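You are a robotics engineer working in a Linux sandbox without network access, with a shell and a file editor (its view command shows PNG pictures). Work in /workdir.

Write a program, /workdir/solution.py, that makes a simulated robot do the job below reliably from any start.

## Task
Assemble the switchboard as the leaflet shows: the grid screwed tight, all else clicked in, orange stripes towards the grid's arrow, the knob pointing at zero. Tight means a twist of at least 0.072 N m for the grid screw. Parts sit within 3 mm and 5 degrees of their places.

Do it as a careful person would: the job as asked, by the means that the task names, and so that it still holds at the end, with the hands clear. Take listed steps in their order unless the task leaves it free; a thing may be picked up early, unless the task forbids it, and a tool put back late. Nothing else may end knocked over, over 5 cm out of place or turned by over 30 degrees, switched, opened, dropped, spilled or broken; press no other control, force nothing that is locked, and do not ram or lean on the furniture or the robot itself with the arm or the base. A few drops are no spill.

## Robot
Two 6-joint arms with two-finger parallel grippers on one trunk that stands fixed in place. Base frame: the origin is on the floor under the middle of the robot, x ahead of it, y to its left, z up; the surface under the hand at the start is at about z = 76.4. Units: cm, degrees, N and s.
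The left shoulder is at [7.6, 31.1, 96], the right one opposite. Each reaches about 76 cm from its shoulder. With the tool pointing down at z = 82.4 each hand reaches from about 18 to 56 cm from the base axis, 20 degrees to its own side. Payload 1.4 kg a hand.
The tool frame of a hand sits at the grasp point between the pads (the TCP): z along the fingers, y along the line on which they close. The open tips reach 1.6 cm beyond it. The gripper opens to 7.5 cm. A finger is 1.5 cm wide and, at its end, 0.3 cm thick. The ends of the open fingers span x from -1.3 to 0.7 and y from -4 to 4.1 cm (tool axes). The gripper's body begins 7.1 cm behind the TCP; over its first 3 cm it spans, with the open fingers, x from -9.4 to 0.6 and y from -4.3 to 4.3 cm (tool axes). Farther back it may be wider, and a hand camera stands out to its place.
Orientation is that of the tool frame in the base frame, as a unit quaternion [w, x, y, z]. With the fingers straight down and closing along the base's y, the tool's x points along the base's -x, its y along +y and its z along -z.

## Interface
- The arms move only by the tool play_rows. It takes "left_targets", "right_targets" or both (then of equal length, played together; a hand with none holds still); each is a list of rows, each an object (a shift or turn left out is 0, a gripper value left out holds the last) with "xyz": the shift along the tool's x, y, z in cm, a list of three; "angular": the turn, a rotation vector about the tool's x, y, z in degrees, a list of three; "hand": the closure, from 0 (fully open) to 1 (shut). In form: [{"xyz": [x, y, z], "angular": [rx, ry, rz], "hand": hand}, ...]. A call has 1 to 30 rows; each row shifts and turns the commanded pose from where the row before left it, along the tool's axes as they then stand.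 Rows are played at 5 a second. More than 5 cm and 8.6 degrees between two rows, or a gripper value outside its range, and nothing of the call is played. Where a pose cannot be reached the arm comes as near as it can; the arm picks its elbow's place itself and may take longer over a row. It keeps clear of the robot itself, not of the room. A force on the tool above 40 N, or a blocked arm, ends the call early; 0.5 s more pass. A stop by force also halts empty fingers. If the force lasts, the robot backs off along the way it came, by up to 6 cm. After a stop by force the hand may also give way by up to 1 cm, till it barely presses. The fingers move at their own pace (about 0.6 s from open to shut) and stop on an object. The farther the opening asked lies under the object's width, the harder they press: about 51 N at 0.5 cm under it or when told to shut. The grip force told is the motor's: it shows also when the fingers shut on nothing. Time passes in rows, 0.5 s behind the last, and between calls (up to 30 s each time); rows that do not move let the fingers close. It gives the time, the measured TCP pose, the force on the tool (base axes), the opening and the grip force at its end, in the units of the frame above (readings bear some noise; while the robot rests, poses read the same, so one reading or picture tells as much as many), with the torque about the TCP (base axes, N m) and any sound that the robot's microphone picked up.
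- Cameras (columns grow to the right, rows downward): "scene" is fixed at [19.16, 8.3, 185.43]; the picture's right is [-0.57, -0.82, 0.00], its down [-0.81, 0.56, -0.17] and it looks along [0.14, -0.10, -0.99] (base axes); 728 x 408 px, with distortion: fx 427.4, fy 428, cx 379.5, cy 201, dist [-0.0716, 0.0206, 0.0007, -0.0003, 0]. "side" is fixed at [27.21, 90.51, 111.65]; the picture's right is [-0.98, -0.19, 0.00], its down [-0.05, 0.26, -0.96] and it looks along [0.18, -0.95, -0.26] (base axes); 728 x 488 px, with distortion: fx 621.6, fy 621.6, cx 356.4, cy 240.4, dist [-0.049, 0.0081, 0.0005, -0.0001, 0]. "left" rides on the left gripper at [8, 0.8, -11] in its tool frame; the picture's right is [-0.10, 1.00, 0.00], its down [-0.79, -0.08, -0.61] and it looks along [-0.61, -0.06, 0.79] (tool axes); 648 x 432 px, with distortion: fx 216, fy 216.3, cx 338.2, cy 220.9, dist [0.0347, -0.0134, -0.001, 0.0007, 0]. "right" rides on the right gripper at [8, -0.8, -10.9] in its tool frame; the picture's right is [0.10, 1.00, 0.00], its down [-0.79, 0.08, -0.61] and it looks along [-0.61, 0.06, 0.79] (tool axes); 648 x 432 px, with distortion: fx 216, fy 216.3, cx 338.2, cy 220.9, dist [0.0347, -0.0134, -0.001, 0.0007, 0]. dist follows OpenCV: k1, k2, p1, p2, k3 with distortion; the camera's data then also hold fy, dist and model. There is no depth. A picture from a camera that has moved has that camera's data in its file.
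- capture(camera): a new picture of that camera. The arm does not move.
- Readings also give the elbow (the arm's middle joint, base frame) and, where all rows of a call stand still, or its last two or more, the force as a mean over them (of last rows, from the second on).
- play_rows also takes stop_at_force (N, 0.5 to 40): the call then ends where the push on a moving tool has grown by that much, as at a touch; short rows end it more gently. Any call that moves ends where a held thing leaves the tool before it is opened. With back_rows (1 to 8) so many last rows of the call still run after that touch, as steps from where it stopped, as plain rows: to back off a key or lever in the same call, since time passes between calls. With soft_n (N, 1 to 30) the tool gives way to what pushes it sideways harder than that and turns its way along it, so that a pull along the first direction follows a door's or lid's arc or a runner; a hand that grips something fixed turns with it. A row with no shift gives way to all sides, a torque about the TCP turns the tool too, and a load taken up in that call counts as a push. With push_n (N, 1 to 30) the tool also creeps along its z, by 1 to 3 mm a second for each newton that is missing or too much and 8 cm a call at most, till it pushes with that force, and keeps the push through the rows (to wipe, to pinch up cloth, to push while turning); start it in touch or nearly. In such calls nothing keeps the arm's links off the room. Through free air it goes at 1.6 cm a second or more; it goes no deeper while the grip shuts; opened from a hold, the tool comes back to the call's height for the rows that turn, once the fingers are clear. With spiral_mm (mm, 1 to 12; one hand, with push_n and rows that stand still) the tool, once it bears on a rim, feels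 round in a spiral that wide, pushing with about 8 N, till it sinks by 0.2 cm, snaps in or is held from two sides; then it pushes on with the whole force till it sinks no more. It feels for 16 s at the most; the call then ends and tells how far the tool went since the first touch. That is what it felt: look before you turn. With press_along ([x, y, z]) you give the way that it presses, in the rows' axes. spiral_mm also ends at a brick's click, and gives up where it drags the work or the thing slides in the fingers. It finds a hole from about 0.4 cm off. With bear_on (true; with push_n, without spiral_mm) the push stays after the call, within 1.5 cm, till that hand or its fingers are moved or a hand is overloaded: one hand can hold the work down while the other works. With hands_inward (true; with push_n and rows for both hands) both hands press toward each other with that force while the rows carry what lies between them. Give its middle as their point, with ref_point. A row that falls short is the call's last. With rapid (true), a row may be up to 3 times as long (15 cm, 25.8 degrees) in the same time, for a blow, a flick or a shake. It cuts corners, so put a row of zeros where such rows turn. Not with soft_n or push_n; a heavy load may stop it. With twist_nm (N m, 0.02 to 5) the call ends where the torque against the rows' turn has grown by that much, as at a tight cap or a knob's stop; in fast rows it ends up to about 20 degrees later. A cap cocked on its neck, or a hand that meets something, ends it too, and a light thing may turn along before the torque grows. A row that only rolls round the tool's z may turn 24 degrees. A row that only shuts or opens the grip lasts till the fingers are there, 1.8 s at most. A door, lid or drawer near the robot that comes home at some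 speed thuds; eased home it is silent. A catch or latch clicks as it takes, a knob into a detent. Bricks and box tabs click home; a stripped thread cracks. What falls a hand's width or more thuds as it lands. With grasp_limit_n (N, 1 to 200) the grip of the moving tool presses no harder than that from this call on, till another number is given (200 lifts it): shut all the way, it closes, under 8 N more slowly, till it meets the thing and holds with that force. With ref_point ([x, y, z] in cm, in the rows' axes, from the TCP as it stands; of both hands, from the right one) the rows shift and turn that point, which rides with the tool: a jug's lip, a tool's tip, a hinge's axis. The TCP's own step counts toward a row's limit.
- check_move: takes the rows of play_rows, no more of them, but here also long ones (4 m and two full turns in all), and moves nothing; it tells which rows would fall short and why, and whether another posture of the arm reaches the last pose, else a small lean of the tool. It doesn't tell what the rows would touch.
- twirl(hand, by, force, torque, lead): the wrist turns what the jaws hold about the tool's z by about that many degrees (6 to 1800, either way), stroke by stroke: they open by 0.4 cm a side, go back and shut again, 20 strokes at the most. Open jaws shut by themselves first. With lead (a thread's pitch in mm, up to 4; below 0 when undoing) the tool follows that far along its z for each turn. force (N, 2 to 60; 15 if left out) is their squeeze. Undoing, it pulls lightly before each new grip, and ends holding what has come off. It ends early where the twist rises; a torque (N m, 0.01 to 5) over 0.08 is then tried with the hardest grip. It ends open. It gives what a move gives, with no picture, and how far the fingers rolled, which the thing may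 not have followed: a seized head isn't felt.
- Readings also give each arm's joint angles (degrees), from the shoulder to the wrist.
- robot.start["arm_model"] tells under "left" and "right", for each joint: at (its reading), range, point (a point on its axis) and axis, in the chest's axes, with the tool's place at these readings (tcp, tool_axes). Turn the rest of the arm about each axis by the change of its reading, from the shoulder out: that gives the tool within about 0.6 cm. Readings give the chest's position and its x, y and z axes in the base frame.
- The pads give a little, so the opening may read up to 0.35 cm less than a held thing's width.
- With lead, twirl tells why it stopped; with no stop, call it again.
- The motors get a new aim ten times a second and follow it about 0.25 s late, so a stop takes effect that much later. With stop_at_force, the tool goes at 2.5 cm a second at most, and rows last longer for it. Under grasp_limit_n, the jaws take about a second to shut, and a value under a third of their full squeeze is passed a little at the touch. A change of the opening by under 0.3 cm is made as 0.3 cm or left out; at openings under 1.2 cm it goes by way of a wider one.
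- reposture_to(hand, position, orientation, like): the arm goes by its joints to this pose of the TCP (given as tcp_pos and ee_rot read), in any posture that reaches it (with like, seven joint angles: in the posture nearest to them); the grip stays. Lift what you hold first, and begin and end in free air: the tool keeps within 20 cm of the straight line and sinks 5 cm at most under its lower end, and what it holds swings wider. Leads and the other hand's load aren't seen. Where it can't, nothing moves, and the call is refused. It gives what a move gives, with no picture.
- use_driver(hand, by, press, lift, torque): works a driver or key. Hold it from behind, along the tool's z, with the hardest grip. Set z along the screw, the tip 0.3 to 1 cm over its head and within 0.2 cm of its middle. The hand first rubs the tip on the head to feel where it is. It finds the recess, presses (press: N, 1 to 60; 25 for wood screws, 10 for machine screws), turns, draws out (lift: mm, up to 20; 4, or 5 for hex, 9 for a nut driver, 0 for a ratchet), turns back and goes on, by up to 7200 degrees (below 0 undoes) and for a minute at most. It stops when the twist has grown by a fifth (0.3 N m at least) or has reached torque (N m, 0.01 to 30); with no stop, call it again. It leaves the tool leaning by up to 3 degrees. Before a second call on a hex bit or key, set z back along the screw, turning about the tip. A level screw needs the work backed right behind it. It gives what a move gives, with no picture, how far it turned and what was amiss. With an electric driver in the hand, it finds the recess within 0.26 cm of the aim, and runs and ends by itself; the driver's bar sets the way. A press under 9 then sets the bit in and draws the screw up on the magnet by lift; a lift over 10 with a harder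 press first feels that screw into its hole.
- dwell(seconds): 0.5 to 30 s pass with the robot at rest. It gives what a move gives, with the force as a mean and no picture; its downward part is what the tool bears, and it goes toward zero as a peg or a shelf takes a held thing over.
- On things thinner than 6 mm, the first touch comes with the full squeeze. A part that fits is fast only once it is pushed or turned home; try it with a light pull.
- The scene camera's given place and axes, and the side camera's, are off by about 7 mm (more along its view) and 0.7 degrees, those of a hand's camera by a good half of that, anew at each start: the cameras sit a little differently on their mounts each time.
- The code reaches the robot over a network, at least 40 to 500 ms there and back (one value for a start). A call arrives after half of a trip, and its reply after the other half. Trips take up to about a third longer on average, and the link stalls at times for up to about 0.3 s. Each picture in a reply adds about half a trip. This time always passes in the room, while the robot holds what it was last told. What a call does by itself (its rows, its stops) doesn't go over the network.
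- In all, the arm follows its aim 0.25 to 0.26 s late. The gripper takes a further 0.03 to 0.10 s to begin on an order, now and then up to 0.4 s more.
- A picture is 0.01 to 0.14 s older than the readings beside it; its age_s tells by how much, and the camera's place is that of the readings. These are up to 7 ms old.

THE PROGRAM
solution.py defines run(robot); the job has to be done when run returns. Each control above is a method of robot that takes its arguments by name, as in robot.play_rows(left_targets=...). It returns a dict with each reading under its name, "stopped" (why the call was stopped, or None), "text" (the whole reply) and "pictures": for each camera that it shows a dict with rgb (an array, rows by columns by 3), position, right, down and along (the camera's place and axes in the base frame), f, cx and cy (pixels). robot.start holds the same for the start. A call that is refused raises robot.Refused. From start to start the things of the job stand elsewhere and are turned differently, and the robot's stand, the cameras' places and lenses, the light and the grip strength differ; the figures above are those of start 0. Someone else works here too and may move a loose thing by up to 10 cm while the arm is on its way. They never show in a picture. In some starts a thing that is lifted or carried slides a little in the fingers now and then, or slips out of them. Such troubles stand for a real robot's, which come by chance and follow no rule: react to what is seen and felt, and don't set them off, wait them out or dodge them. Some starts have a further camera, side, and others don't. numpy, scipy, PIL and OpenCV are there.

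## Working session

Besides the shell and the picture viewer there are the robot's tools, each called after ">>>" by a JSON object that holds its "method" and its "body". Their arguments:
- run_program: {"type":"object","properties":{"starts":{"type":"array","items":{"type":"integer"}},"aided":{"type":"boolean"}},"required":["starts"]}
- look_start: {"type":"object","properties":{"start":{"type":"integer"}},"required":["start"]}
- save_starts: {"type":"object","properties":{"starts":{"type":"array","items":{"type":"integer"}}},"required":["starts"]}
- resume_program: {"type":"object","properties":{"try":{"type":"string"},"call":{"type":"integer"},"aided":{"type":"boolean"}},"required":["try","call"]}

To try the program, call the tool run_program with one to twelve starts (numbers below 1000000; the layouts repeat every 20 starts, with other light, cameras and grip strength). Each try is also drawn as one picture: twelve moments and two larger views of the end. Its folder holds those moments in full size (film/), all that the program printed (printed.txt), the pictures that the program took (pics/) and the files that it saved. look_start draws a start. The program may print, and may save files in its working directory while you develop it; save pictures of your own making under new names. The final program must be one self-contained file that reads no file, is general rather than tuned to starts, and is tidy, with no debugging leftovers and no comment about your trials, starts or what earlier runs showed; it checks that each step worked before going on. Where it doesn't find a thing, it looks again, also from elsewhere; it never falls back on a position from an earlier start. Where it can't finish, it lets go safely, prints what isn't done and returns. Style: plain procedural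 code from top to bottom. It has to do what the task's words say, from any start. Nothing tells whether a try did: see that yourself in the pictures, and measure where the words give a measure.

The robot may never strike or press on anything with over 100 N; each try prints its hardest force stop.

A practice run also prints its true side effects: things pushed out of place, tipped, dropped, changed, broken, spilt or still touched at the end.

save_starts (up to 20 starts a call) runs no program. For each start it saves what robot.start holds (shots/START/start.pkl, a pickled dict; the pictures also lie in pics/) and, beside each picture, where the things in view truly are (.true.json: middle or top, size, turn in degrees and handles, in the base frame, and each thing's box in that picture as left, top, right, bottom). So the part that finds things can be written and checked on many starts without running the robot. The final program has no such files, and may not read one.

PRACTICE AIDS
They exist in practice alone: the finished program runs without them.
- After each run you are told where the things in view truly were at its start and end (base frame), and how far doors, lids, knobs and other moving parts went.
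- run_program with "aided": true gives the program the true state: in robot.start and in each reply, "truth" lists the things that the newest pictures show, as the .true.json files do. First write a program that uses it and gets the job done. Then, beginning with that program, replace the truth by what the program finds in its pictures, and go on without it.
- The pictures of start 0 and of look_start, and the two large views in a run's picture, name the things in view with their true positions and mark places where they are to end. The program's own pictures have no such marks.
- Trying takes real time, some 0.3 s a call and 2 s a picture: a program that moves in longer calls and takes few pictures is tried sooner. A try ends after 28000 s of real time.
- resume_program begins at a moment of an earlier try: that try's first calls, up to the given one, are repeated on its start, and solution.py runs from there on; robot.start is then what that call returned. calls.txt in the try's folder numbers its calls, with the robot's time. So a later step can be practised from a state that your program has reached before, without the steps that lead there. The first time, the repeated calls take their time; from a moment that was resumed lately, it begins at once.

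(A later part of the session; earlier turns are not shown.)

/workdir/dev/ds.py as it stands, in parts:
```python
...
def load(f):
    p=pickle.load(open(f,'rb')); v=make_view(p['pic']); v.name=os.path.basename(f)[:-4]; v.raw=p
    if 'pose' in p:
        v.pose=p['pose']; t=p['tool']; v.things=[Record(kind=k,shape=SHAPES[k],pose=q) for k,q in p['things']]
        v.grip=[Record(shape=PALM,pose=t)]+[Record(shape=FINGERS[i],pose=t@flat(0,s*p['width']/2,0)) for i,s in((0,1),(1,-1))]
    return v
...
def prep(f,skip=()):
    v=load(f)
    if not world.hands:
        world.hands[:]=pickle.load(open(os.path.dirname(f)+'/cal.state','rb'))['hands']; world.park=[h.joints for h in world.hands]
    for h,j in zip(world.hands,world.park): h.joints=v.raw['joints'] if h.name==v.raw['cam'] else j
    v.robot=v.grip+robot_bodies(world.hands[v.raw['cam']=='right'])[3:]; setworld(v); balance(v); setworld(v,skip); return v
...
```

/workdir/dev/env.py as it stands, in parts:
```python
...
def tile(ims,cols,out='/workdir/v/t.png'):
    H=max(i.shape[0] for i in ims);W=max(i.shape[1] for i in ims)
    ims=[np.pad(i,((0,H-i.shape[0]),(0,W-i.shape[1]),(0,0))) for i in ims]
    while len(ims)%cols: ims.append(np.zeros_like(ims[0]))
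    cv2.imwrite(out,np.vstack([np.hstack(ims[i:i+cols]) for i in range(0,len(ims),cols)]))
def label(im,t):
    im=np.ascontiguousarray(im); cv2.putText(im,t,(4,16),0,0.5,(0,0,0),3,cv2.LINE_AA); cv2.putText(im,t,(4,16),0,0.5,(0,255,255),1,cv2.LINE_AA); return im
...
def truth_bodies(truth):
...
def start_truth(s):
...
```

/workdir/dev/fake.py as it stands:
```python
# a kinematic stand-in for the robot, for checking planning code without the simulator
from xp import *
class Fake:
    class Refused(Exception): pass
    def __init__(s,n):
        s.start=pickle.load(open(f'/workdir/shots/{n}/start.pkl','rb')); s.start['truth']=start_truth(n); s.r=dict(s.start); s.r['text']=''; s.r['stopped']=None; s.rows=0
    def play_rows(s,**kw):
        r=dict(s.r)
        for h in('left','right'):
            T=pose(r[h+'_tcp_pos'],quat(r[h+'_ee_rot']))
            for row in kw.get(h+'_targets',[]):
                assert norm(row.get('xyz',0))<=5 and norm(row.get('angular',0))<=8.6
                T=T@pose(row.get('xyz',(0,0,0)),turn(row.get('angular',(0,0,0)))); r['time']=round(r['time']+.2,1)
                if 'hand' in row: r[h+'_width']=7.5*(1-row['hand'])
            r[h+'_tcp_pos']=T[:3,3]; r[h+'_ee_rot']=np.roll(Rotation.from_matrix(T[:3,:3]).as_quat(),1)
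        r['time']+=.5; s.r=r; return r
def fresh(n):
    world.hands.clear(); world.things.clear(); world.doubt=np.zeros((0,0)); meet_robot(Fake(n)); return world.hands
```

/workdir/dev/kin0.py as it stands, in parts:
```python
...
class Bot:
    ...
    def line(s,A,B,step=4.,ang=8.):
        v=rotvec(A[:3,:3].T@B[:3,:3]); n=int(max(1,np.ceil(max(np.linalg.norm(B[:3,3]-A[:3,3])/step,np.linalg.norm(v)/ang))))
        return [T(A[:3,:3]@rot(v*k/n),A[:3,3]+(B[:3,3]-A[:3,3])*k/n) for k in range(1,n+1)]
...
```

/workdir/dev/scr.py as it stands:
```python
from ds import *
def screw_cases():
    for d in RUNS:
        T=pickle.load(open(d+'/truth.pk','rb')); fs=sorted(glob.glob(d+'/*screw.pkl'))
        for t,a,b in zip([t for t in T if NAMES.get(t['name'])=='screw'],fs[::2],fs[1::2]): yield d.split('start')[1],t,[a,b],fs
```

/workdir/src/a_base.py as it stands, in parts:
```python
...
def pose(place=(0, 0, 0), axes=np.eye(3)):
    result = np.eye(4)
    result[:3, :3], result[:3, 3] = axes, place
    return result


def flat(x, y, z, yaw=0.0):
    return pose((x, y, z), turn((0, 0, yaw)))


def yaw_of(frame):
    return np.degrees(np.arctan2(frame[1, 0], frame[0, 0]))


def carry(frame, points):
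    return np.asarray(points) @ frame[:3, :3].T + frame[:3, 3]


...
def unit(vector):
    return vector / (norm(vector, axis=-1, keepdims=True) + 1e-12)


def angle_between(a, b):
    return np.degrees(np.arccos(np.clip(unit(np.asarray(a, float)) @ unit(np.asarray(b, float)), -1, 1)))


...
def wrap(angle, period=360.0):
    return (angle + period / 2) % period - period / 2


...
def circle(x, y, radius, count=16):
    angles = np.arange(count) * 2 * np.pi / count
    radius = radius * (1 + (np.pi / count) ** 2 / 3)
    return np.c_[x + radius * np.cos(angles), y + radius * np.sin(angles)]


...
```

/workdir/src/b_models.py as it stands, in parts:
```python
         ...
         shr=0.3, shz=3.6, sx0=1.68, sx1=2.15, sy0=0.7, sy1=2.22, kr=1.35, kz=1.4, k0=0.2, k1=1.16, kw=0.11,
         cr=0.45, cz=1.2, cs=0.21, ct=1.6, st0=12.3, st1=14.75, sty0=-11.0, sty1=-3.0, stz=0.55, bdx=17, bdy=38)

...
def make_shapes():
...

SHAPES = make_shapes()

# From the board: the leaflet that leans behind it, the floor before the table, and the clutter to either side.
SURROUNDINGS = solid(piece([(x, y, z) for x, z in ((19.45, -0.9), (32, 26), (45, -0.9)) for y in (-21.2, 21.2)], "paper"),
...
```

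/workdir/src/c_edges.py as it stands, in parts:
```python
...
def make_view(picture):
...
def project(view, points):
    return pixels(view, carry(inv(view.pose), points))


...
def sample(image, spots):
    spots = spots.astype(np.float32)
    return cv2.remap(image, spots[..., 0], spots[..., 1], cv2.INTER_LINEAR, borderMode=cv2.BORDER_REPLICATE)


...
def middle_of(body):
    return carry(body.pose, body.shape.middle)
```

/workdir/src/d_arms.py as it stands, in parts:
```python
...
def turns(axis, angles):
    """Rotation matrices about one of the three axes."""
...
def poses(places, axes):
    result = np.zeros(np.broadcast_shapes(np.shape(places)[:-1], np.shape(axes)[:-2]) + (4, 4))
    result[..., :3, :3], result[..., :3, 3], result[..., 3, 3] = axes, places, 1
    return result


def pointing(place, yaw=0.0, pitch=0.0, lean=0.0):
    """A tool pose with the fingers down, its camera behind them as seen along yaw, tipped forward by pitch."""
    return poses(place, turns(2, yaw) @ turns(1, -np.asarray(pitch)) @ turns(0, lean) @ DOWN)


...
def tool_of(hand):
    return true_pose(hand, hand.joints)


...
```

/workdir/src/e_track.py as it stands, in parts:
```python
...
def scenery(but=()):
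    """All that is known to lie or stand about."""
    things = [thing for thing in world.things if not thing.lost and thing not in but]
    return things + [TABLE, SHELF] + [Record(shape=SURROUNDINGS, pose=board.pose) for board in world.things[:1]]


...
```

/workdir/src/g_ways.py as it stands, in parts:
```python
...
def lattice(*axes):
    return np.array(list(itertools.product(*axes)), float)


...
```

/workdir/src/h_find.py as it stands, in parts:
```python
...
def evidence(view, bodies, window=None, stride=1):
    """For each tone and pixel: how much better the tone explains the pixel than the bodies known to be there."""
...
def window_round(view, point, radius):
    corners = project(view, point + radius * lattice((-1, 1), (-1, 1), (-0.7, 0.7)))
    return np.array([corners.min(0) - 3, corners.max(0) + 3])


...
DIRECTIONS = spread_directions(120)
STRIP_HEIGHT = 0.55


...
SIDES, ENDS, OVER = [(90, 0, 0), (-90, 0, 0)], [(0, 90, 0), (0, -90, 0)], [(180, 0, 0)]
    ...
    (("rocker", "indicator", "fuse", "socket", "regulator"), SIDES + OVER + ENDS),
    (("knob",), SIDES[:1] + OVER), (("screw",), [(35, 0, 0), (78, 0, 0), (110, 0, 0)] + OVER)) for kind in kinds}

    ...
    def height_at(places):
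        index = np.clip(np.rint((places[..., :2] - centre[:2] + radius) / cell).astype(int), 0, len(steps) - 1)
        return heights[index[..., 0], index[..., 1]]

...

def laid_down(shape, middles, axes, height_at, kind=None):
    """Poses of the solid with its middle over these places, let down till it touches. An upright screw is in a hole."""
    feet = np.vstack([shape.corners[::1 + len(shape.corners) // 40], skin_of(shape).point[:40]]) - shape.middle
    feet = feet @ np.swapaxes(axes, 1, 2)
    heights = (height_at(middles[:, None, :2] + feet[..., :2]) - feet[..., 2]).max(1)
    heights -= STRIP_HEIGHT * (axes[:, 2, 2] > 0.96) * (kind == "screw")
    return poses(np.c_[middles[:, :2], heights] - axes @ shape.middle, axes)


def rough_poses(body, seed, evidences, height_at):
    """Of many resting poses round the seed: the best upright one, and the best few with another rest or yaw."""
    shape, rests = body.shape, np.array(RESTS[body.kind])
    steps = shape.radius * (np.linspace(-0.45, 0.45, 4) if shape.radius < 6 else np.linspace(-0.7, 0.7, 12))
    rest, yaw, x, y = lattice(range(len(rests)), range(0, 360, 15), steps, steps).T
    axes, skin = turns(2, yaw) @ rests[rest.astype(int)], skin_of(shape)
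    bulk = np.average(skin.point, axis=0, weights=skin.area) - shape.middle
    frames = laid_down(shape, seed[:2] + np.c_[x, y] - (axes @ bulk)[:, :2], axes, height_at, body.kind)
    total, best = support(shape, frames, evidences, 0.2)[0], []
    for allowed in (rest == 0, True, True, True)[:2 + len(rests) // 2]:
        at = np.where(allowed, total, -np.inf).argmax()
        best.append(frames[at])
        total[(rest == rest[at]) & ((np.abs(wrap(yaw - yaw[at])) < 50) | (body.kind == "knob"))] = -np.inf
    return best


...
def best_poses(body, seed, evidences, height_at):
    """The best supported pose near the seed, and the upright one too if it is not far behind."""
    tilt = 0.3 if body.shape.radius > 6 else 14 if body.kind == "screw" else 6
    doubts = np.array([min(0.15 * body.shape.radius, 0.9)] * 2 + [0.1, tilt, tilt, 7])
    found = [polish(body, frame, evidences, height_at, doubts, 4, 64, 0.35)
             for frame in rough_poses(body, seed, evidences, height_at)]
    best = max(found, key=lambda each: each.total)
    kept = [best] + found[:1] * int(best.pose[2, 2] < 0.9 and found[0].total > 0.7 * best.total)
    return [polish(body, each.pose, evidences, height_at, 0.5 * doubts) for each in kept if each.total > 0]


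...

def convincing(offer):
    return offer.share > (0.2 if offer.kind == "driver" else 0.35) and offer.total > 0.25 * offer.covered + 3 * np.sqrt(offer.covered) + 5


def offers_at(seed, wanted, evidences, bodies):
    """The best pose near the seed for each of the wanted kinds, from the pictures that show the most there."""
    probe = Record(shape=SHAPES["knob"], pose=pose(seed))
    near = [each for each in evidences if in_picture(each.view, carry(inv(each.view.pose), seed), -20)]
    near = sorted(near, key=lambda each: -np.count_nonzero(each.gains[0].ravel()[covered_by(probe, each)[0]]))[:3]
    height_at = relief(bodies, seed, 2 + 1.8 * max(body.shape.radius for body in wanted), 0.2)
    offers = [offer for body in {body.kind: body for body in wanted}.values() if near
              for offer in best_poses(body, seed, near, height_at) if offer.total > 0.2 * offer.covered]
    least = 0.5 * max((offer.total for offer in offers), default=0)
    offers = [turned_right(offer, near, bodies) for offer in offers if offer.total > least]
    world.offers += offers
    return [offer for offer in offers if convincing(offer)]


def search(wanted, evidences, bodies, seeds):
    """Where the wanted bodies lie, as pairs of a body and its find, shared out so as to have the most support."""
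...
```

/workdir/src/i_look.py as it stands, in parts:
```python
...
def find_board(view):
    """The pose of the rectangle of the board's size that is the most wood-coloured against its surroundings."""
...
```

```bash
cd /workdir && python - <<'E'
import re
s=open('src/h_find.py').read()
s=s.replace('''    (("knob",), SIDES[:1] + OVER), (("screw",), [(35, 0, 0), (78, 0, 0), (110, 0, 0)] + OVER)) for kind in kinds}''','''    (("knob",), SIDES[:1] + OVER)) for kind in kinds}''')
s=s.replace('STRIP_HEIGHT = 0.55\n','')
s=s.replace('''def laid_down(shape, middles, axes, height_at, kind=None):
    """Poses of the solid with its middle over these places, let down till it touches. An upright screw is in a hole."""''','''def laid_down(shape, middles, axes, height_at):
    """Poses of the solid with its middle over these places, let down till it touches."""''')
s=s.replace('''    heights -= STRIP_HEIGHT * (axes[:, 2, 2] > 0.96) * (kind == "screw")\n''','')
s=s.replace('height_at, body.kind)','height_at)')
s=s.replace('''0.3 if body.shape.radius > 6 else 14 if body.kind == "screw" else 6''','''0.3 if body.shape.radius > 6 else 6''')
s=s.replace('''def convincing(offer):''','''def screw_cover(middles, axes, eyes, rays):
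    """How much of each pixel the screws would cover. Their dark outline looks a little slimmer than they are."""
    distance, sight = norm(middles - eyes, axis=1, keepdims=True), unit(middles - eyes)
    across = unit(np.cross(sight, axes + 1e-4))
    along = np.cross(across, sight)
    a, b = (np.float32(way * distance) @ rays.T for way in (along, across))
    sine, cosine = (np.abs(np.float32(way * axes).sum(1, keepdims=True)) for way in (along, sight))
    outside = []
    for radius, middle, half in ((0.34, 0.54, 0.19), (0.14, 0.0, 0.74)):
        flatness = np.maximum(cosine, 0.3)
        past = np.maximum(np.abs(a - middle * sine) - half * sine + radius * (flatness - cosine), 0) / flatness
        reach = np.hypot(past, b) + 1e-6
        outside.append((reach - radius) * reach / (np.hypot(past / flatness, b) + 1e-6))
    return 0.5 - 0.5 * np.tanh(np.minimum(*outside) * 175 / np.float32(distance))


def screw_at(seed, evidences, height_at):
    """The screw that best fits the steel-grey outlines near the seed: in a hole of the strip, lying, on its head,
    or leaning. A state holds its middle, its tilt and yaw, and a small shift for each camera."""
    shape, patches = SHAPES["screw"], []
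    for each in evidences:
        rays, gain = unit(each.rays.reshape(-1, 3)), each.gains[2 * PAINT["steel"]].ravel()
        near = (norm(np.cross(rays, seed - each.view.pose[:3, 3]), axis=1) < 1.7) & (gain != 0)
        patches.append((each.view.pose, np.float32(rays[near]), 0.5 + gain[near] / 4))

    def axes_of(states):
        return turns(2, states[:, 4]) @ turns(1, states[:, 3])

    def misfit(states):
        return np.hstack([screw_cover(states[:, :3], axes_of(states)[:, :, 2],
                                      camera[:3, 3] + states[:, 5 + 2 * k:7 + 2 * k] @ camera[:3, :2].T, rays) - grey
                          for k, (camera, rays, grey) in enumerate(patches)])

    def resting(states):
        middles = carry_all(laid_down(shape, states[:, :3], axes_of(states), height_at), shape.middle)
        return np.c_[middles, states[:, 3:]]

    starts, steps, shifts = [], np.linspace(-0.5, 0.5, 5), np.zeros((2 * len(patches), 1))
    for tilts, leeway, odds in (([78], 2, 0), ([180], 2, 1), ([30, 50], 20, 5), ([105, 130], 20, 5)):
        states = resting(lattice(seed[0] + steps, seed[1] + steps, [0], tilts, range(0, 360, 20 + 340 * (180 in tilts)), *shifts))
        starts.append((states[(misfit(states) ** 2).sum(1).argmin()], (1, 1, 0.06 * np.sqrt(leeway), leeway, 50), odds))
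    starts += [(np.r_[hole, 0, 0, shifts[:, 0]], (0.12, 0.12, 0.05, 1, 1), -3)
               for hole in carry(world.things[0].pose, STRIP_HOLES) if norm(hole - seed) < 1.2]
    found = []
    for start, doubts, odds in starts:
        scale, state = np.r_[doubts, np.full(len(shifts), 0.06)], np.zeros(len(start))
        for _ in range(7):
            miss = misfit(start + scale * (state + 0.02 * np.eye(len(state) + 1, len(state), -1))) / 0.6
            slopes = (miss[1:] - miss[0]) / 0.02
            state = state - np.linalg.solve(slopes @ slopes.T + 1.5 * np.eye(len(state)), slopes @ miss[0] + state)
        states = (start + scale * state)[None]
        found.append(((misfit(states) ** 2).sum() + 0.36 * state @ state + odds, states))
    cost, states = min(found, key=lambda each: each[0])
    grey = np.concatenate([patch[2] for patch in patches])
    cover, axes = misfit(states)[0] + grey, axes_of(states)[0]
    return Record(kind="screw", shape=shape, pose=pose(states[0, :3] - axes @ shape.middle, axes), covered=cover.sum(),
                  total=4 * cover @ (grey - 0.5) + cover.sum(), share=cover @ grey / (cover @ cover + (1 - cover) @ np.maximum(2 * grey - 1, 0) + 3),
                  costs=[(round(c, 1), round(s[0, 3])) for c, s in found])


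def convincing(offer):''')
s=s.replace('''    offers = [offer for body in {body.kind: body for body in wanted}.values() if near
''','''    if near and wanted[0].kind == "screw":
        offers = [screw_at(seed, near, height_at)]
        world.offers += offers
        return [offer for offer in offers if convincing(offer)]
    offers = [offer for body in {body.kind: body for body in wanted}.values() if near
''')
s=s.replace('''        middles = carry_all(laid_down(shape, states[:, :3], axes_of(states), height_at), shape.middle)
''','''        middles = laid_down(shape, states[:, :3], axes_of(states), height_at)[:, :3] @ np.r_[shape.middle, 1]
''')
open('src/h_find.py','w').write(s)
s=open('src/b_models.py').read()
s=s.replace('SHAPES = make_shapes()\n','SHAPES = make_shapes()\nSTRIP_HOLES = np.array([(13.5, -4.8, 0.8), (13.5, -9.2, 0.8)])\n').replace('cr=0.45, cz=1.2, cs=0.21','cr=0.4, cz=1.2, cs=0.17')
open('src/b_models.py','w').write(s)
E
cat > dev/t20.py <<'E'
from scr import *
ims=[]; rng=np.random.default_rng(int(sys.argv[1]) if len(sys.argv)>1 else 0)
for s,t,fs,_ in screw_cases():
    V=[prep(f) for f in fs]; c=np.array(t['centre'])+np.r_[rng.normal(size=2)*.25,0]; c[2]=77.6; body=Record(kind='screw',shape=SHAPES['screw']); t0=time.time()
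    E=[evidence(v,scenery(),window_round(v,c,2.5)) for v in V]
    got=search([body],E,scenery(),[c]); o=world.offers[0]; ax=o.pose[:3,2]
    print(s,'OK' if got else '!!',t['tilt'],'tilt %.0f az %.0f'%(angle_between(ax,UP),wrap(np.degrees(np.arctan2(ax[1],ax[0]))-t['yaw']-180)),middle_of(o)-t['centre'],'sh %.2f tot %.0f cov %.0f'%(o.share,o.total,o.covered),[(float(a),b) for a,b in o.costs],'%.1fs'%(time.time()-t0))
    for e in E:
        g=cv2.cvtColor(np.uint8(np.clip(128+60*e.gains[2*PAINT['steel']],0,255)),cv2.COLOR_GRAY2BGR); K=4; g=cv2.resize(g,None,fx=K,fy=K,interpolation=cv2.INTER_NEAREST)
        p=((project(e.view,carry(o.pose,[(0,0,0),(0,0,1.4)]))-e.low+.5)*K).astype(int); cv2.line(g,tuple(p[0].tolist()),tuple(p[1].tolist()),(0,0,255),1); cv2.circle(g,tuple(p[1].tolist()),6,(0,0,255),1)
        x,y=p.mean(0).astype(int); ims.append(label(np.pad(g,((90,90),(90,90),(0,0)))[y:y+180,x:x+180],s))
tile(ims,10)
E
cd dev && python t20.py
```

```text
0 OK 0 tilt 0 az 90 [0.03 0.07 0.  ] sh 0.83 tot 180 cov 111 [(34.0, 76), (11.7, 178), (10.2, 27), (11.5, 150), (7.1, 0)] 0.3s
0 OK 0 tilt 0 az -90 [0.04 0.03 0.05] sh 0.90 tot 640 cov 288 [(101.9, 71), (59.3, 182), (46.0, 34), (46.3, 147), (42.4, 0)] 0.5s
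2 OK 0 tilt 0 az -91 [-0.01 -0.04  0.02] sh 0.91 tot 392 cov 167 [(82.3, 73), (26.8, 180), (27.2, 11), (38.4, 160), (24.1, 0)] 0.4s
2 OK 0 tilt 0 az -91 [0.01 0.02 0.04] sh 0.87 tot 435 cov 212 [(98.0, 74), (67.8, 183), (79.9, 46), (98.5, 132), (59.8, 0)] 0.4s
4 OK 0 tilt 1 az 90 [0.03 0.   0.03] sh 0.87 tot 396 cov 197 [(71.1, 74), (41.5, 176), (36.5, 29), (42.9, 156), (32.8, -1)] 0.3s
4 OK 0 tilt 1 az 90 [0.03 0.05 0.03] sh 0.86 tot 336 cov 165 [(66.5, 74), (34.6, 176), (27.5, 14), (30.0, 167), (26.1, -1)] 0.3s
5 OK 78 tilt 78 az -53 [-0.05  0.08  0.02] sh 0.86 tot 563 cov 339 [(19.2, 78), (125.9, 175), (25.5, 75), (26.3, 83)] 0.6s
5 OK 0 tilt 15 az -42 [-0.06 -0.1   0.89] sh 0.93 tot 703 cov 302 [(132.9, 70), (54.1, 182), (48.8, 15), (56.6, 161), (57.5, 0)] 0.5s
8 OK 180 tilt 180 az -160 [-0.   -0.01  0.05] sh 0.91 tot 346 cov 161 [(40.1, 75), (10.3, 180), (20.4, 19), (23.3, 154)] 0.3s
8 OK 113 tilt 110 az -47 [ 0.06  0.14 -0.02] sh 0.87 tot 455 cov 247 [(35.8, 80), (67.2, 188), (33.5, 101), (23.4, 110)] 0.3s
9 OK 30 tilt 37 az -10 [-0.05 -0.05  0.32] sh 0.90 tot 397 cov 187 [(42.4, 77), (59.1, 178), (27.6, 37), (31.5, 117)] 0.3s
9 OK 0 tilt 32 az 152 [0.06 0.08 0.69] sh 0.91 tot 705 cov 328 [(128.0, 72), (88.0, 172), (69.2, 32), (69.9, 150), (76.2, -1)] 0.7s
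10 OK 108 tilt 96 az 27 [-0.05  0.03 -0.1 ] sh 0.86 tot 610 cov 322 [(44.4, 82), (167.6, 186), (63.5, 83), (40.6, 96)] 0.3s
10 OK 78 tilt 77 az 51 [ 0.02  0.1  -0.04] sh 0.85 tot 513 cov 289 [(54.3, 77), (130.2, 180), (60.0, 74), (65.5, 88)] 0.4s
15 OK 78 tilt 78 az 53 [ 0.14  0.06 -0.01] sh 0.80 tot 234 cov 173 [(16.2, 78), (48.0, 176), (21.7, 63), (21.6, 113)] 0.2s
15 OK 78 tilt 77 az -52 [ 0.12  0.18 -0.01] sh 0.80 tot 513 cov 350 [(46.3, 77), (127.3, 175), (49.8, 62), (52.3, 76)] 0.5s
16 OK 78 tilt 78 az 52 [ 0.12 -0.03  0.08] sh 0.84 tot 519 cov 330 [(18.8, 78), (88.3, 185), (26.7, 60), (29.9, 106)] 0.5s
16 OK 78 tilt 78 az -53 [0.09 0.01 0.03] sh 0.86 tot 748 cov 440 [(20.7, 78), (113.3, 177), (26.5, 69), (29.4, 100)] 0.6s
19 OK 180 tilt 180 az -74 [0.03 0.07 0.06] sh 0.88 tot 370 cov 189 [(60.3, 74), (23.0, 180), (45.7, 42), (40.6, 145)] 0.3s
19 OK 78 tilt 79 az 53 [0.21 0.   0.39] sh 0.84 tot 540 cov 310 [(26.7, 79), (46.5, 183), (27.8, 69), (42.7, 126)] 0.3s
```

View /workdir/v/t.png

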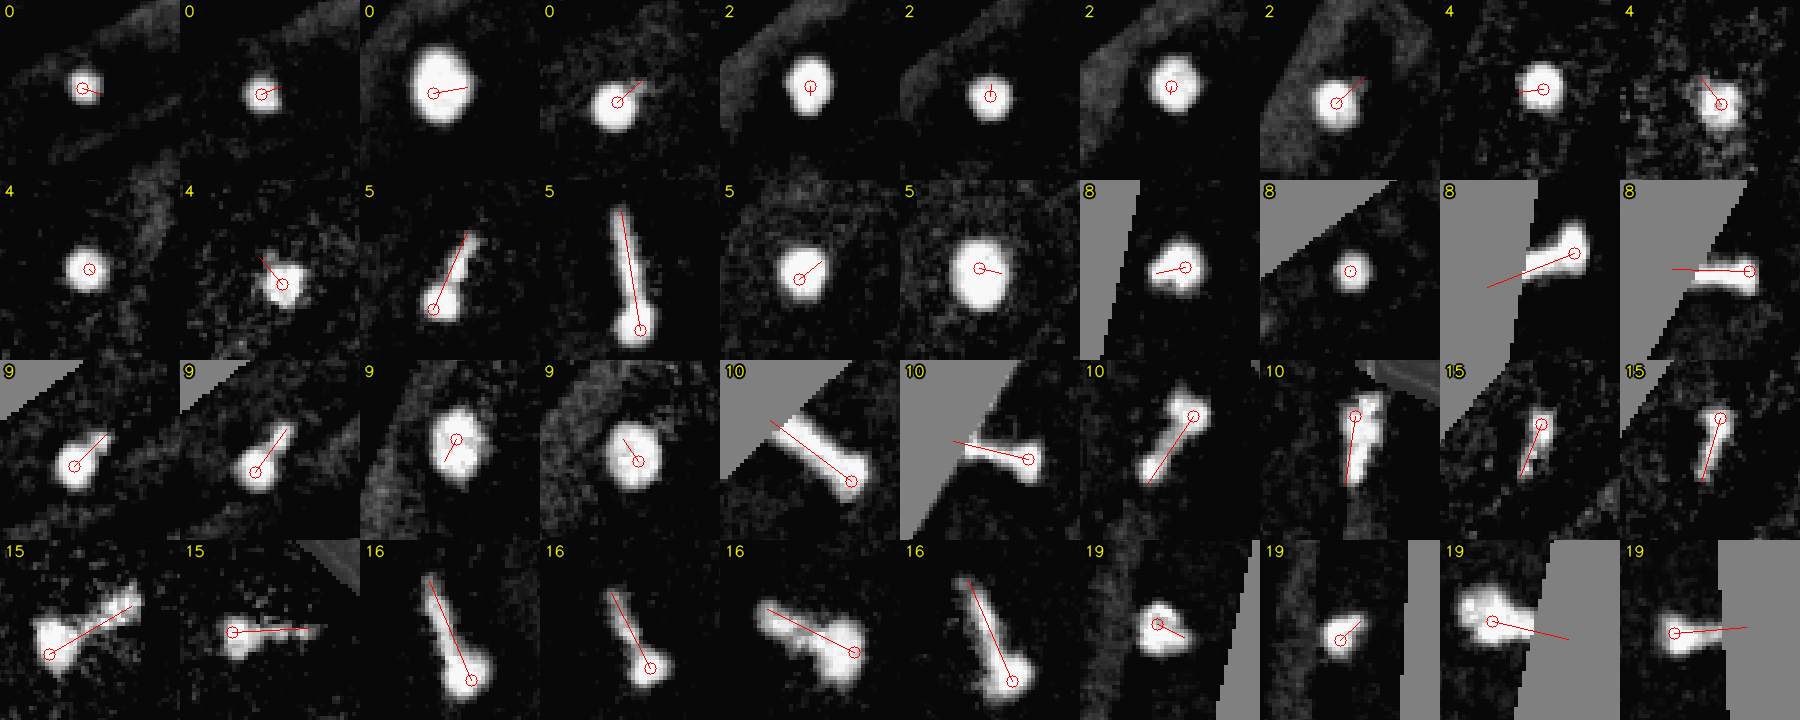

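```bash
cd /workdir && python - <<'E'
s=open('src/h_find.py').read()
s=s.replace("def screw_cover(middles, axes, eyes, rays):","def screw_cover(middles, axes, sunk, eyes, rays):")
s=s.replace("((0.34, 0.54, 0.19), (0.14, 0.0, 0.74))","((0.35, 0.54, 0.19), (0.14, sunk / 2, 0.74 - sunk / 2))")
s=s.replace("    def misfit(states):\n        return np.hstack([screw_cover(states[:, :3], axes_of(states)[:, :, 2],","    def misfit(states):\n        return np.hstack([screw_cover(states[:, :3], axes_of(states)[:, :, 2], 0.65 * (abs(states[0, 3]) < 8),")
open('src/h_find.py','w').write(s)
E
cd dev && python t20.py 1 | cut -c1-62 && cat > t21.py <<'E'
from scr import *
ims=[]
for s,t,fs,_ in screw_cases():
    v=prep(fs[0]); b=world.things[0]
    c=carry(inv(b.pose),np.array(t['centre']))
    x,y=np.meshgrid(np.arange(24,14,-.05),c[1]+np.arange(2,-2,-.05),indexing='ij')
    im=sample(v.rgb,project(v,carry(b.pose,np.stack([x,y,x*0-.9],-1))))[...,::-1].clip(0,255).astype('u1').copy()
    for xx in(17,19.45): cv2.line(im,(0,int((24-xx)/.05)),(14,int((24-xx)/.05)),(0,255,0),1)
    ims.append(label(im,s))
tile(ims,20)
E
python t21.py; python - <<'E'
import json,glob
for s in (0,5,8,9,10,19):
    T={}
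    for f in glob.glob(f'/workdir/shots/{s}/pics/*.true.json'):
        for t in json.load(open(f))['things']: T[t['name']]=t
    print(s,[(k,t.get('centre'),t.get('size'),t.get('yaw'),t.get('tilt')) for k,t in T.items() if 'leaf' in k or 'surface box' in k])
E
```

```text
0 OK 0 tilt 0 az -90 [0.01 0.05 0.  ] sh 0.87 tot 189 cov 107 
0 OK 0 tilt 0 az -90 [ 0.04 -0.01  0.06] sh 0.93 tot 643 cov 2
2 OK 0 tilt 0 az -91 [-0.01 -0.04  0.02] sh 0.92 tot 403 cov 1
2 OK 0 tilt 0 az -91 [0.   0.01 0.04] sh 0.91 tot 451 cov 203 
4 OK 0 tilt 0 az -90 [-0.    0.01  0.03] sh 0.91 tot 402 cov 1
4 OK 0 tilt 0 az 90 [0.01 0.05 0.03] sh 0.91 tot 347 cov 157 [
5 OK 78 tilt 78 az -53 [-0.04  0.09  0.01] sh 0.85 tot 563 cov
5 OK 0 tilt 14 az -54 [-0.08 -0.08  0.81] sh 0.94 tot 717 cov 
8 OK 180 tilt 180 az -160 [-0.   -0.02  0.05] sh 0.91 tot 353 
8 OK 113 tilt 110 az -47 [ 0.05  0.14 -0.02] sh 0.86 tot 454 c
9 OK 30 tilt 37 az -10 [-0.06 -0.07  0.39] sh 0.91 tot 405 cov
9 OK 0 tilt 0 az -90 [0.02 0.05 0.04] sh 0.91 tot 710 cov 333 
10 OK 108 tilt 96 az 27 [-0.05  0.04 -0.12] sh 0.85 tot 609 co
10 OK 78 tilt 77 az 51 [ 0.01  0.11 -0.04] sh 0.84 tot 517 cov
15 OK 78 tilt 78 az 53 [ 0.14  0.06 -0.01] sh 0.80 tot 234 cov
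15 OK 78 tilt 77 az -52 [ 0.11  0.18 -0.01] sh 0.79 tot 514 co
16 OK 78 tilt 78 az 52 [ 0.14 -0.04  0.07] sh 0.84 tot 521 cov
16 OK 78 tilt 78 az -53 [ 0.1  -0.    0.02] sh 0.86 tot 752 co
19 OK 180 tilt 180 az 106 [0.03 0.06 0.06] sh 0.88 tot 377 cov
19 OK 78 tilt 79 az 53 [0.24 0.03 0.18] sh 0.83 tot 541 cov 31
0 [('surface box', [44.5, 7.0, 79.1], [18.7, 15.5, 3.6], -90.0, 0)]
5 [('surface box', [39.5, -13.0, 79.1], [18.7, 15.5, 3.6], -90.0, 0)]
8 [('surface box', [39.5, -13.0, 79.1], [18.7, 15.5, 3.6], -90.0, 0)]
9 [('surface box', [44.5, 2.0, 79.1], [18.7, 15.5, 3.6], -90.0, 0)]
10 [('surface box', [39.5, -13.0, 79.1], [18.7, 15.5, 3.6], -90.0, 0)]
19 [('surface box', [33.2, 7.7, 79.1], [18.7, 15.5, 3.6], -88.0, 0)]
```

View /workdir/v/t.png

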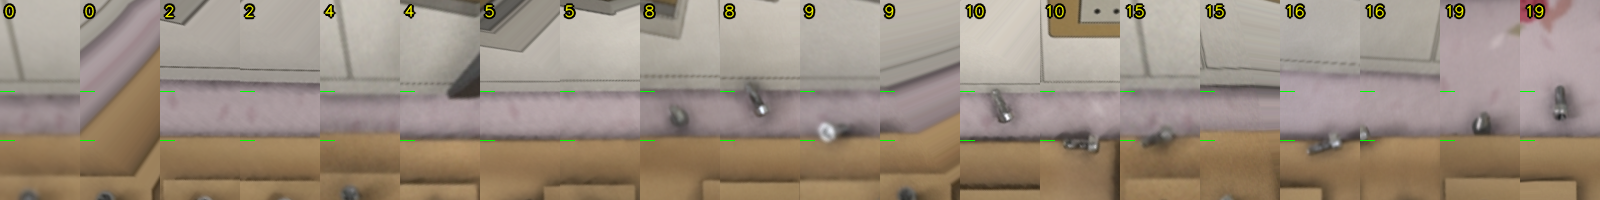

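```bash
cd /workdir/dev && cat > t22.py <<'E'
from env import *
np.set_printoptions(suppress=True,precision=1)
ims=[]
for s in range(20):
    T=start_truth(s); B=truth_bodies(T); b=[x for x in B if x.kind=='board'][0]
    print(s,b.pose[:2,3],[(carry(inv(b.pose),middle_of(x)).round(1).tolist(),x.tilt) for x in B if x.kind=='screw' and x.tilt>0])
    st=pickle.load(open(f'/workdir/shots/{s}/start.pkl','rb')); v=make_view(st['pictures']['scene']); b=flat(*find_board(v)[:3,3],yaw_of(find_board(v)))
    x,y=np.meshgrid(np.arange(45,5,-.3),np.arange(45,-45,-.3),indexing='ij')
    im=sample(v.rgb,project(v,carry(b,np.stack([x,y,x*0-.9],-1))))[...,::-1].clip(0,255).astype('u1').copy()
    ims.append(label(im,str(s)))
tile(ims,5)
E
python t22.py
```

```text
0 [50.  7.] []
1 [45.  7.] [([18.3, -3.2, -0.6], 78)]
2 [ 49.5 -11.5] []
3 [45.  2.] [([17.7, -13.0, -0.1], 180)]
4 [40.3  7.4] []
5 [ 45. -13.] [([13.7, -1.8, 0.3], 78)]
6 [45.  2.] [([17.8, -4.3, -0.6], 78), ([18.1, -7.7, -0.1], 180)]
7 [45.  7.] []
8 [ 45. -13.] [([18.0, -1.7, -0.1], 180), ([18.8, -8.9, -0.2], 113)]
9 [50.  2.] [([17.3, -6.6, -0.1], 30)]
10 [ 45. -13.] [([18.7, -6.5, -0.2], 108), ([16.7, -13.9, 0.3], 78)]
11 [40.  7.] [([15.9, -6.2, 0.3], 78)]
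12 [45.3 -4.6] [([16.2, -1.5, 0.4], 77)]
13 [50.  2.] []
14 [45.  2.] []
15 [ 55. -13.] [([16.7, -4.4, 0.3], 78), ([12.9, -13.5, 0.3], 78)]
16 [ 38.5 -11.4] [([16.7, -11.1, 0.3], 78), ([13.0, -13.4, 0.3], 78)]
17 [43.3 -5.2] []
18 [40. -8.] []
19 [38.7  7.9] [([17.5, -4.9, -0.1], 180), ([18.6, -10.5, -0.6], 78)]
```

View /workdir/v/t.png

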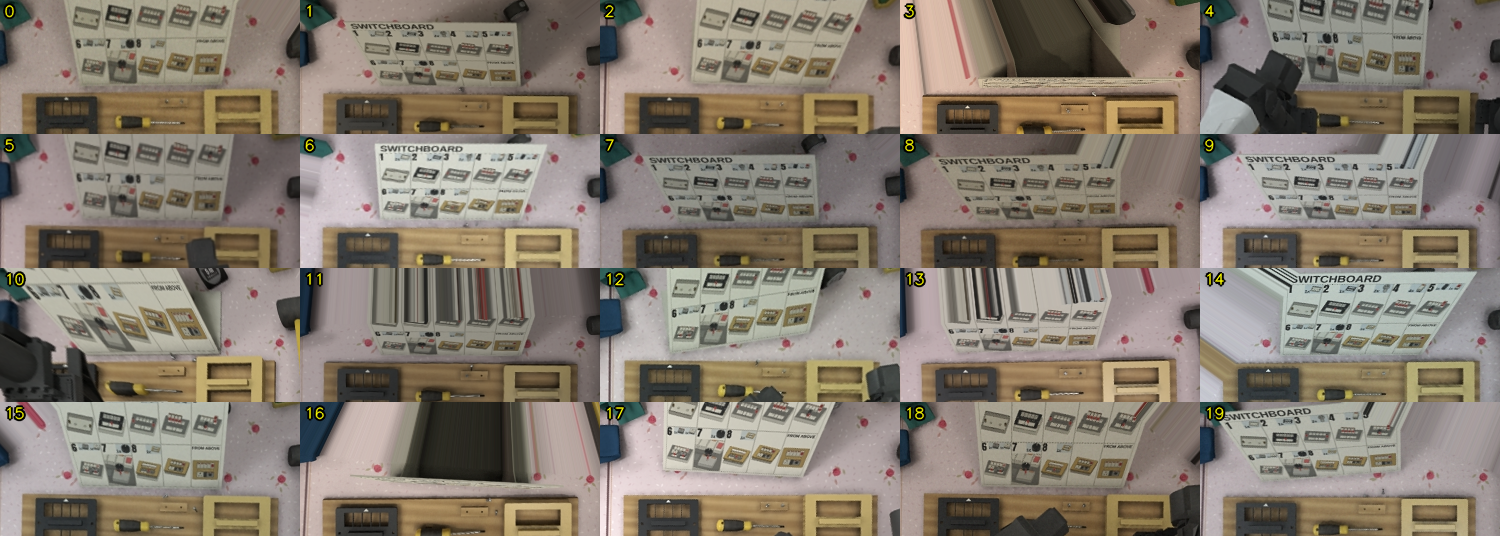

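```bash
cd /workdir && python - <<'E'
s=open('src/h_find.py').read()
a=s.index('def screw_at('); b=s.index('def convincing(')
s=s[:a]+'''def screw_frames(states):
    """Screws' poses about their middles, from the place, the height of the lowest point, the tilt and the yaw."""
    sine, cosine = np.abs(np.sin(np.radians(states[:, 3]))), np.cos(np.radians(states[:, 3]))
    rise = np.maximum(0.8 * cosine + 0.17 * sine, 0.4 * sine - np.minimum(0.4 * cosine, 0.8 * cosine))
    return poses(states[:, :3] + np.outer(rise, UP), turns(2, states[:, 4]) @ turns(1, states[:, 3]))


def screw_at(seed, evidences, height_at):
    """The screw that best fits the steel-grey outlines near the seed: lying, on its head, leaning, or in a hole of
    the strip. Each camera may be a little off."""
    shape, patches = SHAPES["screw"], []
    for each in evidences:
        rays, gain = unit(each.rays.reshape(-1, 3)), each.gains[2 * PAINT["steel"]].ravel()
        near = (norm(np.cross(rays, seed - each.view.pose[:3, 3]), axis=1) < 1.7) & (gain != 0)
        patches.append((each.view.pose, np.float32(rays[near]), 0.5 + gain[near] / 4))
    grey = np.concatenate([patch[2] for patch in patches])

    def misfit(states):
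        frames, sunk = screw_frames(states), 0.65 * (abs(states[0, 3]) < 8)
        return np.hstack([screw_cover(frames[:, :3, 3], frames[:, :3, 2], sunk,
                                      camera[:3, 3] + states[:, 5 + 2 * k:7 + 2 * k] @ camera[:3, :2].T, rays)
                          for k, (camera, rays, _) in enumerate(patches)]) - grey

    starts, steps, shifts = [], np.linspace(-0.5, 0.5, 5), np.zeros((2 * len(patches), 1))
    for tilt, lowest, leeway in ((78, 0, 2), (180, 0, 2), (40, -0.6, 15), (115, 0.6, 15)):
        states = lattice(seed[0] + steps, seed[1] + steps, [0], [tilt], range(0, 360, 360 if tilt == 180 else 20), *shifts)
        states[:, 2] = height_at(carry(screw_frames(states).transpose(1, 2, 0), (0, 0, lowest)))
        starts.append((states[(misfit(states) ** 2).sum(1).argmin()], (1, 1, 0.06, leeway, 50), 1 + leeway / 70))
    starts += [(np.r_[hole, 0, 0, shifts[:, 0]], (0.12, 0.12, 0.05, 1, 1), 0.7)
               for hole in carry(world.things[0].pose, STRIP_HOLES) if norm(hole - seed) < 1.3]
    found = []
    for start, doubts, odds in starts:
        scale, state = np.r_[doubts, np.full(len(shifts), 0.06)], np.zeros(len(start))
        for _ in range(8):
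            miss = misfit(start + scale * (state + 0.02 * np.eye(len(state) + 1, len(state), -1))) / 0.6
            slopes = (miss[1:] - miss[0]) / 0.02
            state = state - np.linalg.solve(slopes @ slopes.T + 1.5 * np.eye(len(state)), slopes @ miss[0] + state)
        found.append((odds * (miss[0] @ miss[0] + state @ state), (start + scale * state)[None]))
    states = min(found, key=lambda each: each[0])[1]
    cover = misfit(states)[0] + grey
    return Record(kind="screw", shape=shape, pose=screw_frames(states)[0] @ pose(-shape.middle), covered=cover.sum(),
                  total=4 * cover @ (grey - 0.25),
                  share=cover @ grey / (cover @ cover + (1 - cover) @ np.maximum(2 * grey - 1, 0) + 3),
                  costs=[(round(c), round(s[0, 3])) for c, s in found])


'''+s[b:]
s=s.replace("height_at(carry(screw_frames(states).transpose(1, 2, 0), (0, 0, lowest)))","height_at(screw_frames(states) @ (0, 0, lowest, 1))")
open('src/h_find.py','w').write(s)
s=open('src/b_models.py').read()
s=s.replace('[(13.5, -4.8, 0.8), (13.5, -9.2, 0.8)]','[(13.5, -4.8, 0), (13.5, -9.2, 0)]')
open('src/b_models.py','w').write(s)
E
cd dev && python t20.py 1 | cut -c1-150
```

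```text
0 OK 0 tilt 0 az -90 [0.01 0.05 0.  ] sh 0.87 tot 189 cov 107 [(83.0, 77), (30.0, 178), (16.0, 27), (26.0, 150), (11.0, 0)] 0.3s
0 OK 0 tilt 0 az -90 [ 0.04 -0.01  0.06] sh 0.93 tot 643 cov 266 [(309.0, 71), (143.0, 174), (130.0, 34), (250.0, 137), (80.0, 0)] 0.6s
2 OK 0 tilt 0 az -91 [-0.01 -0.04  0.02] sh 0.92 tot 403 cov 176 [(239.0, 74), (77.0, 181), (86.0, 10), (221.0, 141), (53.0, 0)] 0.4s
2 OK 0 tilt 0 az -91 [0.   0.01 0.04] sh 0.91 tot 451 cov 204 [(245.0, 74), (170.0, 183), (167.0, 16), (323.0, 106), (93.0, 0)] 0.5s
4 OK 0 tilt 0 az -90 [-0.    0.01  0.03] sh 0.91 tot 402 cov 182 [(196.0, 74), (109.0, 175), (99.0, 29), (143.0, 151), (57.0, 0)] 0.4s
4 OK 0 tilt 0 az 90 [0.01 0.05 0.03] sh 0.91 tot 347 cov 157 [(176.0, 73), (97.0, 176), (94.0, 27), (137.0, 151), (48.0, 0)] 0.3s
5 OK 78 tilt 78 az -53 [-0.04  0.08  0.02] sh 0.85 tot 563 cov 341 [(60.0, 78), (368.0, 176), (80.0, 76), (82.0, 83)] 0.6s
5 OK 0 tilt 0 az -90 [ 0.01 -0.02  0.04] sh 0.92 tot 650 cov 256 [(346.0, 71), (130.0, 183), (143.0, 17), (209.0, 156), (100.0, 0)] 0.5s
8 OK 180 tilt 179 az -160 [ 0.   -0.02  0.03] sh 0.91 tot 353 cov 167 [(124.0, 75), (24.0, 179), (58.0, 31), (62.0, 149)] 0.3s
8 OK 113 tilt 111 az -47 [ 0.06  0.14 -0.03] sh 0.87 tot 453 cov 249 [(114.0, 80), (202.0, 187), (141.0, 90), (66.0, 111)] 0.4s
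9 OK 30 tilt 38 az -10 [ 0.02  0.06 -0.04] sh 0.91 tot 397 cov 186 [(125.0, 79), (177.0, 179), (80.0, 38), (98.0, 115)] 0.3s
9 OK 0 tilt 0 az -90 [0.02 0.05 0.04] sh 0.91 tot 710 cov 334 [(394.0, 74), (282.0, 172), (254.0, 32), (316.0, 144), (152.0, 0)] 0.6s
10 OK 108 tilt 82 az 28 [-0.01  0.09 -0.33] sh 0.83 tot 611 cov 341 [(169.0, 82), (503.0, 184), (261.0, 77), (169.0, 97)] 0.5s
10 OK 78 tilt 77 az 51 [ 0.01  0.1  -0.01] sh 0.84 tot 517 cov 296 [(136.0, 77), (336.0, 174), (179.0, 70), (203.0, 92)] 0.4s
15 OK 78 tilt 78 az 53 [0.13 0.06 0.  ] sh 0.80 tot 234 cov 176 [(50.0, 78), (134.0, 176), (65.0, 65), (57.0, 111)] 0.2s
15 OK 78 tilt 77 az -52 [0.11 0.18 0.01] sh 0.79 tot 515 cov 356 [(155.0, 77), (387.0, 172), (180.0, 63), (190.0, 77)] 0.6s
16 OK 78 tilt 78 az 52 [ 0.15 -0.05  0.06] sh 0.84 tot 521 cov 333 [(57.0, 78), (318.0, 185), (77.0, 65), (78.0, 92)] 0.5s
16 OK 78 tilt 78 az -53 [0.1  0.   0.02] sh 0.86 tot 752 cov 445 [(59.0, 78), (324.0, 177), (77.0, 70), (89.0, 98)] 0.6s
19 OK 180 tilt 180 az -74 [0.04 0.07 0.03] sh 0.88 tot 376 cov 196 [(174.0, 75), (61.0, 180), (110.0, 29), (129.0, 139)] 0.3s
19 OK 78 tilt 79 az 53 [0.26 0.05 0.  ] sh 0.83 tot 539 cov 310 [(69.0, 79), (135.0, 183), (86.0, 73), (134.0, 121)] 0.3s
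```

```bash
cd /workdir/dev
python - <<'E'
from fake import *
L,R=fresh(3)
print(L.mount, L.shoulder)
for p in (-30,0,30):
    T=pointing((0,0,0),0,p); print(p,'z',T[:3,2],'cam',(T@L.mount)[:3,3],'wrist',carry(T,-WRIST_TO_TCP))
print(tool_of(L))
E
```

```text
[[ -0.1   -0.79  -0.61   7.98]
 [  1.    -0.08  -0.06   0.81]
 [ -0.    -0.61   0.79 -10.92]
 [  0.     0.     0.     1.  ]] [[ 1.  0.  0.  6.]
 [ 0.  1.  0. 30.]
 [ 0.  0.  1. 96.]
 [ 0.  0.  0.  1.]]
-30 z [-0.5   0.   -0.87] cam [-1.45  0.81 13.44] wrist [12.13  0.   12.21]
0 z [ 0.  0. -1.] cam [-7.98  0.81 10.92] wrist [ 4.4   0.   16.64]
30 z [ 0.5   0.   -0.87] cam [-12.37   0.81   5.46] wrist [-4.51  0.   16.61]
[[ -1.     0.     0.    25.18]
 [  0.     1.     0.01  10.11]
 [ -0.     0.01  -1.   101.71]
 [  0.     0.     0.     1.  ]]
```

```bash
cd /workdir && ls runs | head -40 | tr '\n' ' '; ls runs/008* | head -30 | tr '\n' ' '; grep -h "push_n\|twist_nm" -r runs/*/log.txt runs/*/calls.txt 2>/dev/null | cut -c1-200 | head -12; grep -h "said" runs/00[89]*/log.txt runs/01[0-3]*/log.txt | cut -c1-330 | sort | uniq -c | sort -rn | awk '{$1="";print}' | cut -c1-300 | awk '!s[substr($0,1,28)]++' | head -20; python - <<'E'
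import json,glob
T=json.load(open(sorted(glob.glob('/workdir/shots/3/pics/*scene.true.json'))[0]))
print([k for k in T]); 
for t in T['things']:
    if any(w in t['name'] for w in('plate','knob','regul')): print(t)
E
```

```text
002_start0 003_start6 004_start18 004_start4 006_start1 006_start10 006_start16 006_start19 006_start5 006_start8 007_start3 008_start3 009_start3 010_start3 011_start3 012_start3 013_start3 014_start0 014_start1 014_start10 014_start13 014_start15 014_start16 014_start19 014_start2 014_start4 014_start5 014_start8 014_start9 015_start19 016_start0 016_start10 016_start15 016_start16 016_start2 016_start4 016_start5 016_start8 016_start9 01.pkl 02pre.pkl 03down.pkl 04shut.pkl 05lifted.pkl 06over.pkl 07over2.pkl 08hover.pkl 09in.pkl 10in.pkl 11in.pkl 12in.pkl 13in.pkl 14open.pkl 15left.pkl 16side.pkl calls.txt film film.png log.txt pics printed.txt screw_hover.state screw_in.state solution.py  said: right hand out of reach, approached as far as the arm can: row 1 (row 1: joint 6 at its end (1 is at the shoulder); short by 0.2 cm and 8.0 degrees)
 said: stopped in row 6 (right hand): the torque grew by the amount asked; the commanded pose is now the measured one
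 said: stopped in row 3 (right hand): the torque grew by the amount asked; the commanded pose is now the measured one
 said: stopped in row 26 (right hand): the torque grew by the amount asked; the commanded pose is now the measured one
 said: stopped in row 22 (right hand): the torque grew by the amount asked; the commanded pose is now the measured one
 said: stopped in row 12 (right hand): the torque grew by the amount asked; the commanded pose is now the measured one
 said: fingers rolled: 0.0 | strokes: 0 | stopped: the jaws are shut, and hold nothing
 said: stopped in row 8 (right hand): the torque grew by the amount asked; the commanded pose is now the measured one
 said: stopped in row 7 (right hand): the torque grew by the amount asked; the commanded pose is now the measured one
 said: stopped in row 2 (right hand): the torque grew by the amount asked; the commanded pose is now the measured one
 said: fingers rolled: 430.0 | strokes: 3 | stopped: the grip shut on nothing
 said: fingers rolled: 399.0 | strokes: 7
['time_s', 'things']
{'name': 'fan regulator module', 'centre': [39.5, -25.4, 79.1], 'size': [5.1, 4.6, 3.7], 'yaw': -95.0, 'tilt': 0, 'foot_top_z': [77.3, 81.0], 'box': [262, 169, 297, 198]}
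{'name': 'regulator knob', 'centre': [39.8, -18.9, 78.1], 'size': [2.7, 2.7, 1.6], 'yaw': -14.0, 'tilt': 0, 'foot_top_z': [77.3, 78.9], 'box': [301, 189, 315, 203]}
{'name': 'face plate', 'centre': [53.5, -23.5, 78.7], 'size': [19.5, 16.3, 2.8], 'yaw': -90.0, 'tilt': 0, 'foot_top_z': [77.3, 80.0], 'box': [182, 192, 318, 290]}
```

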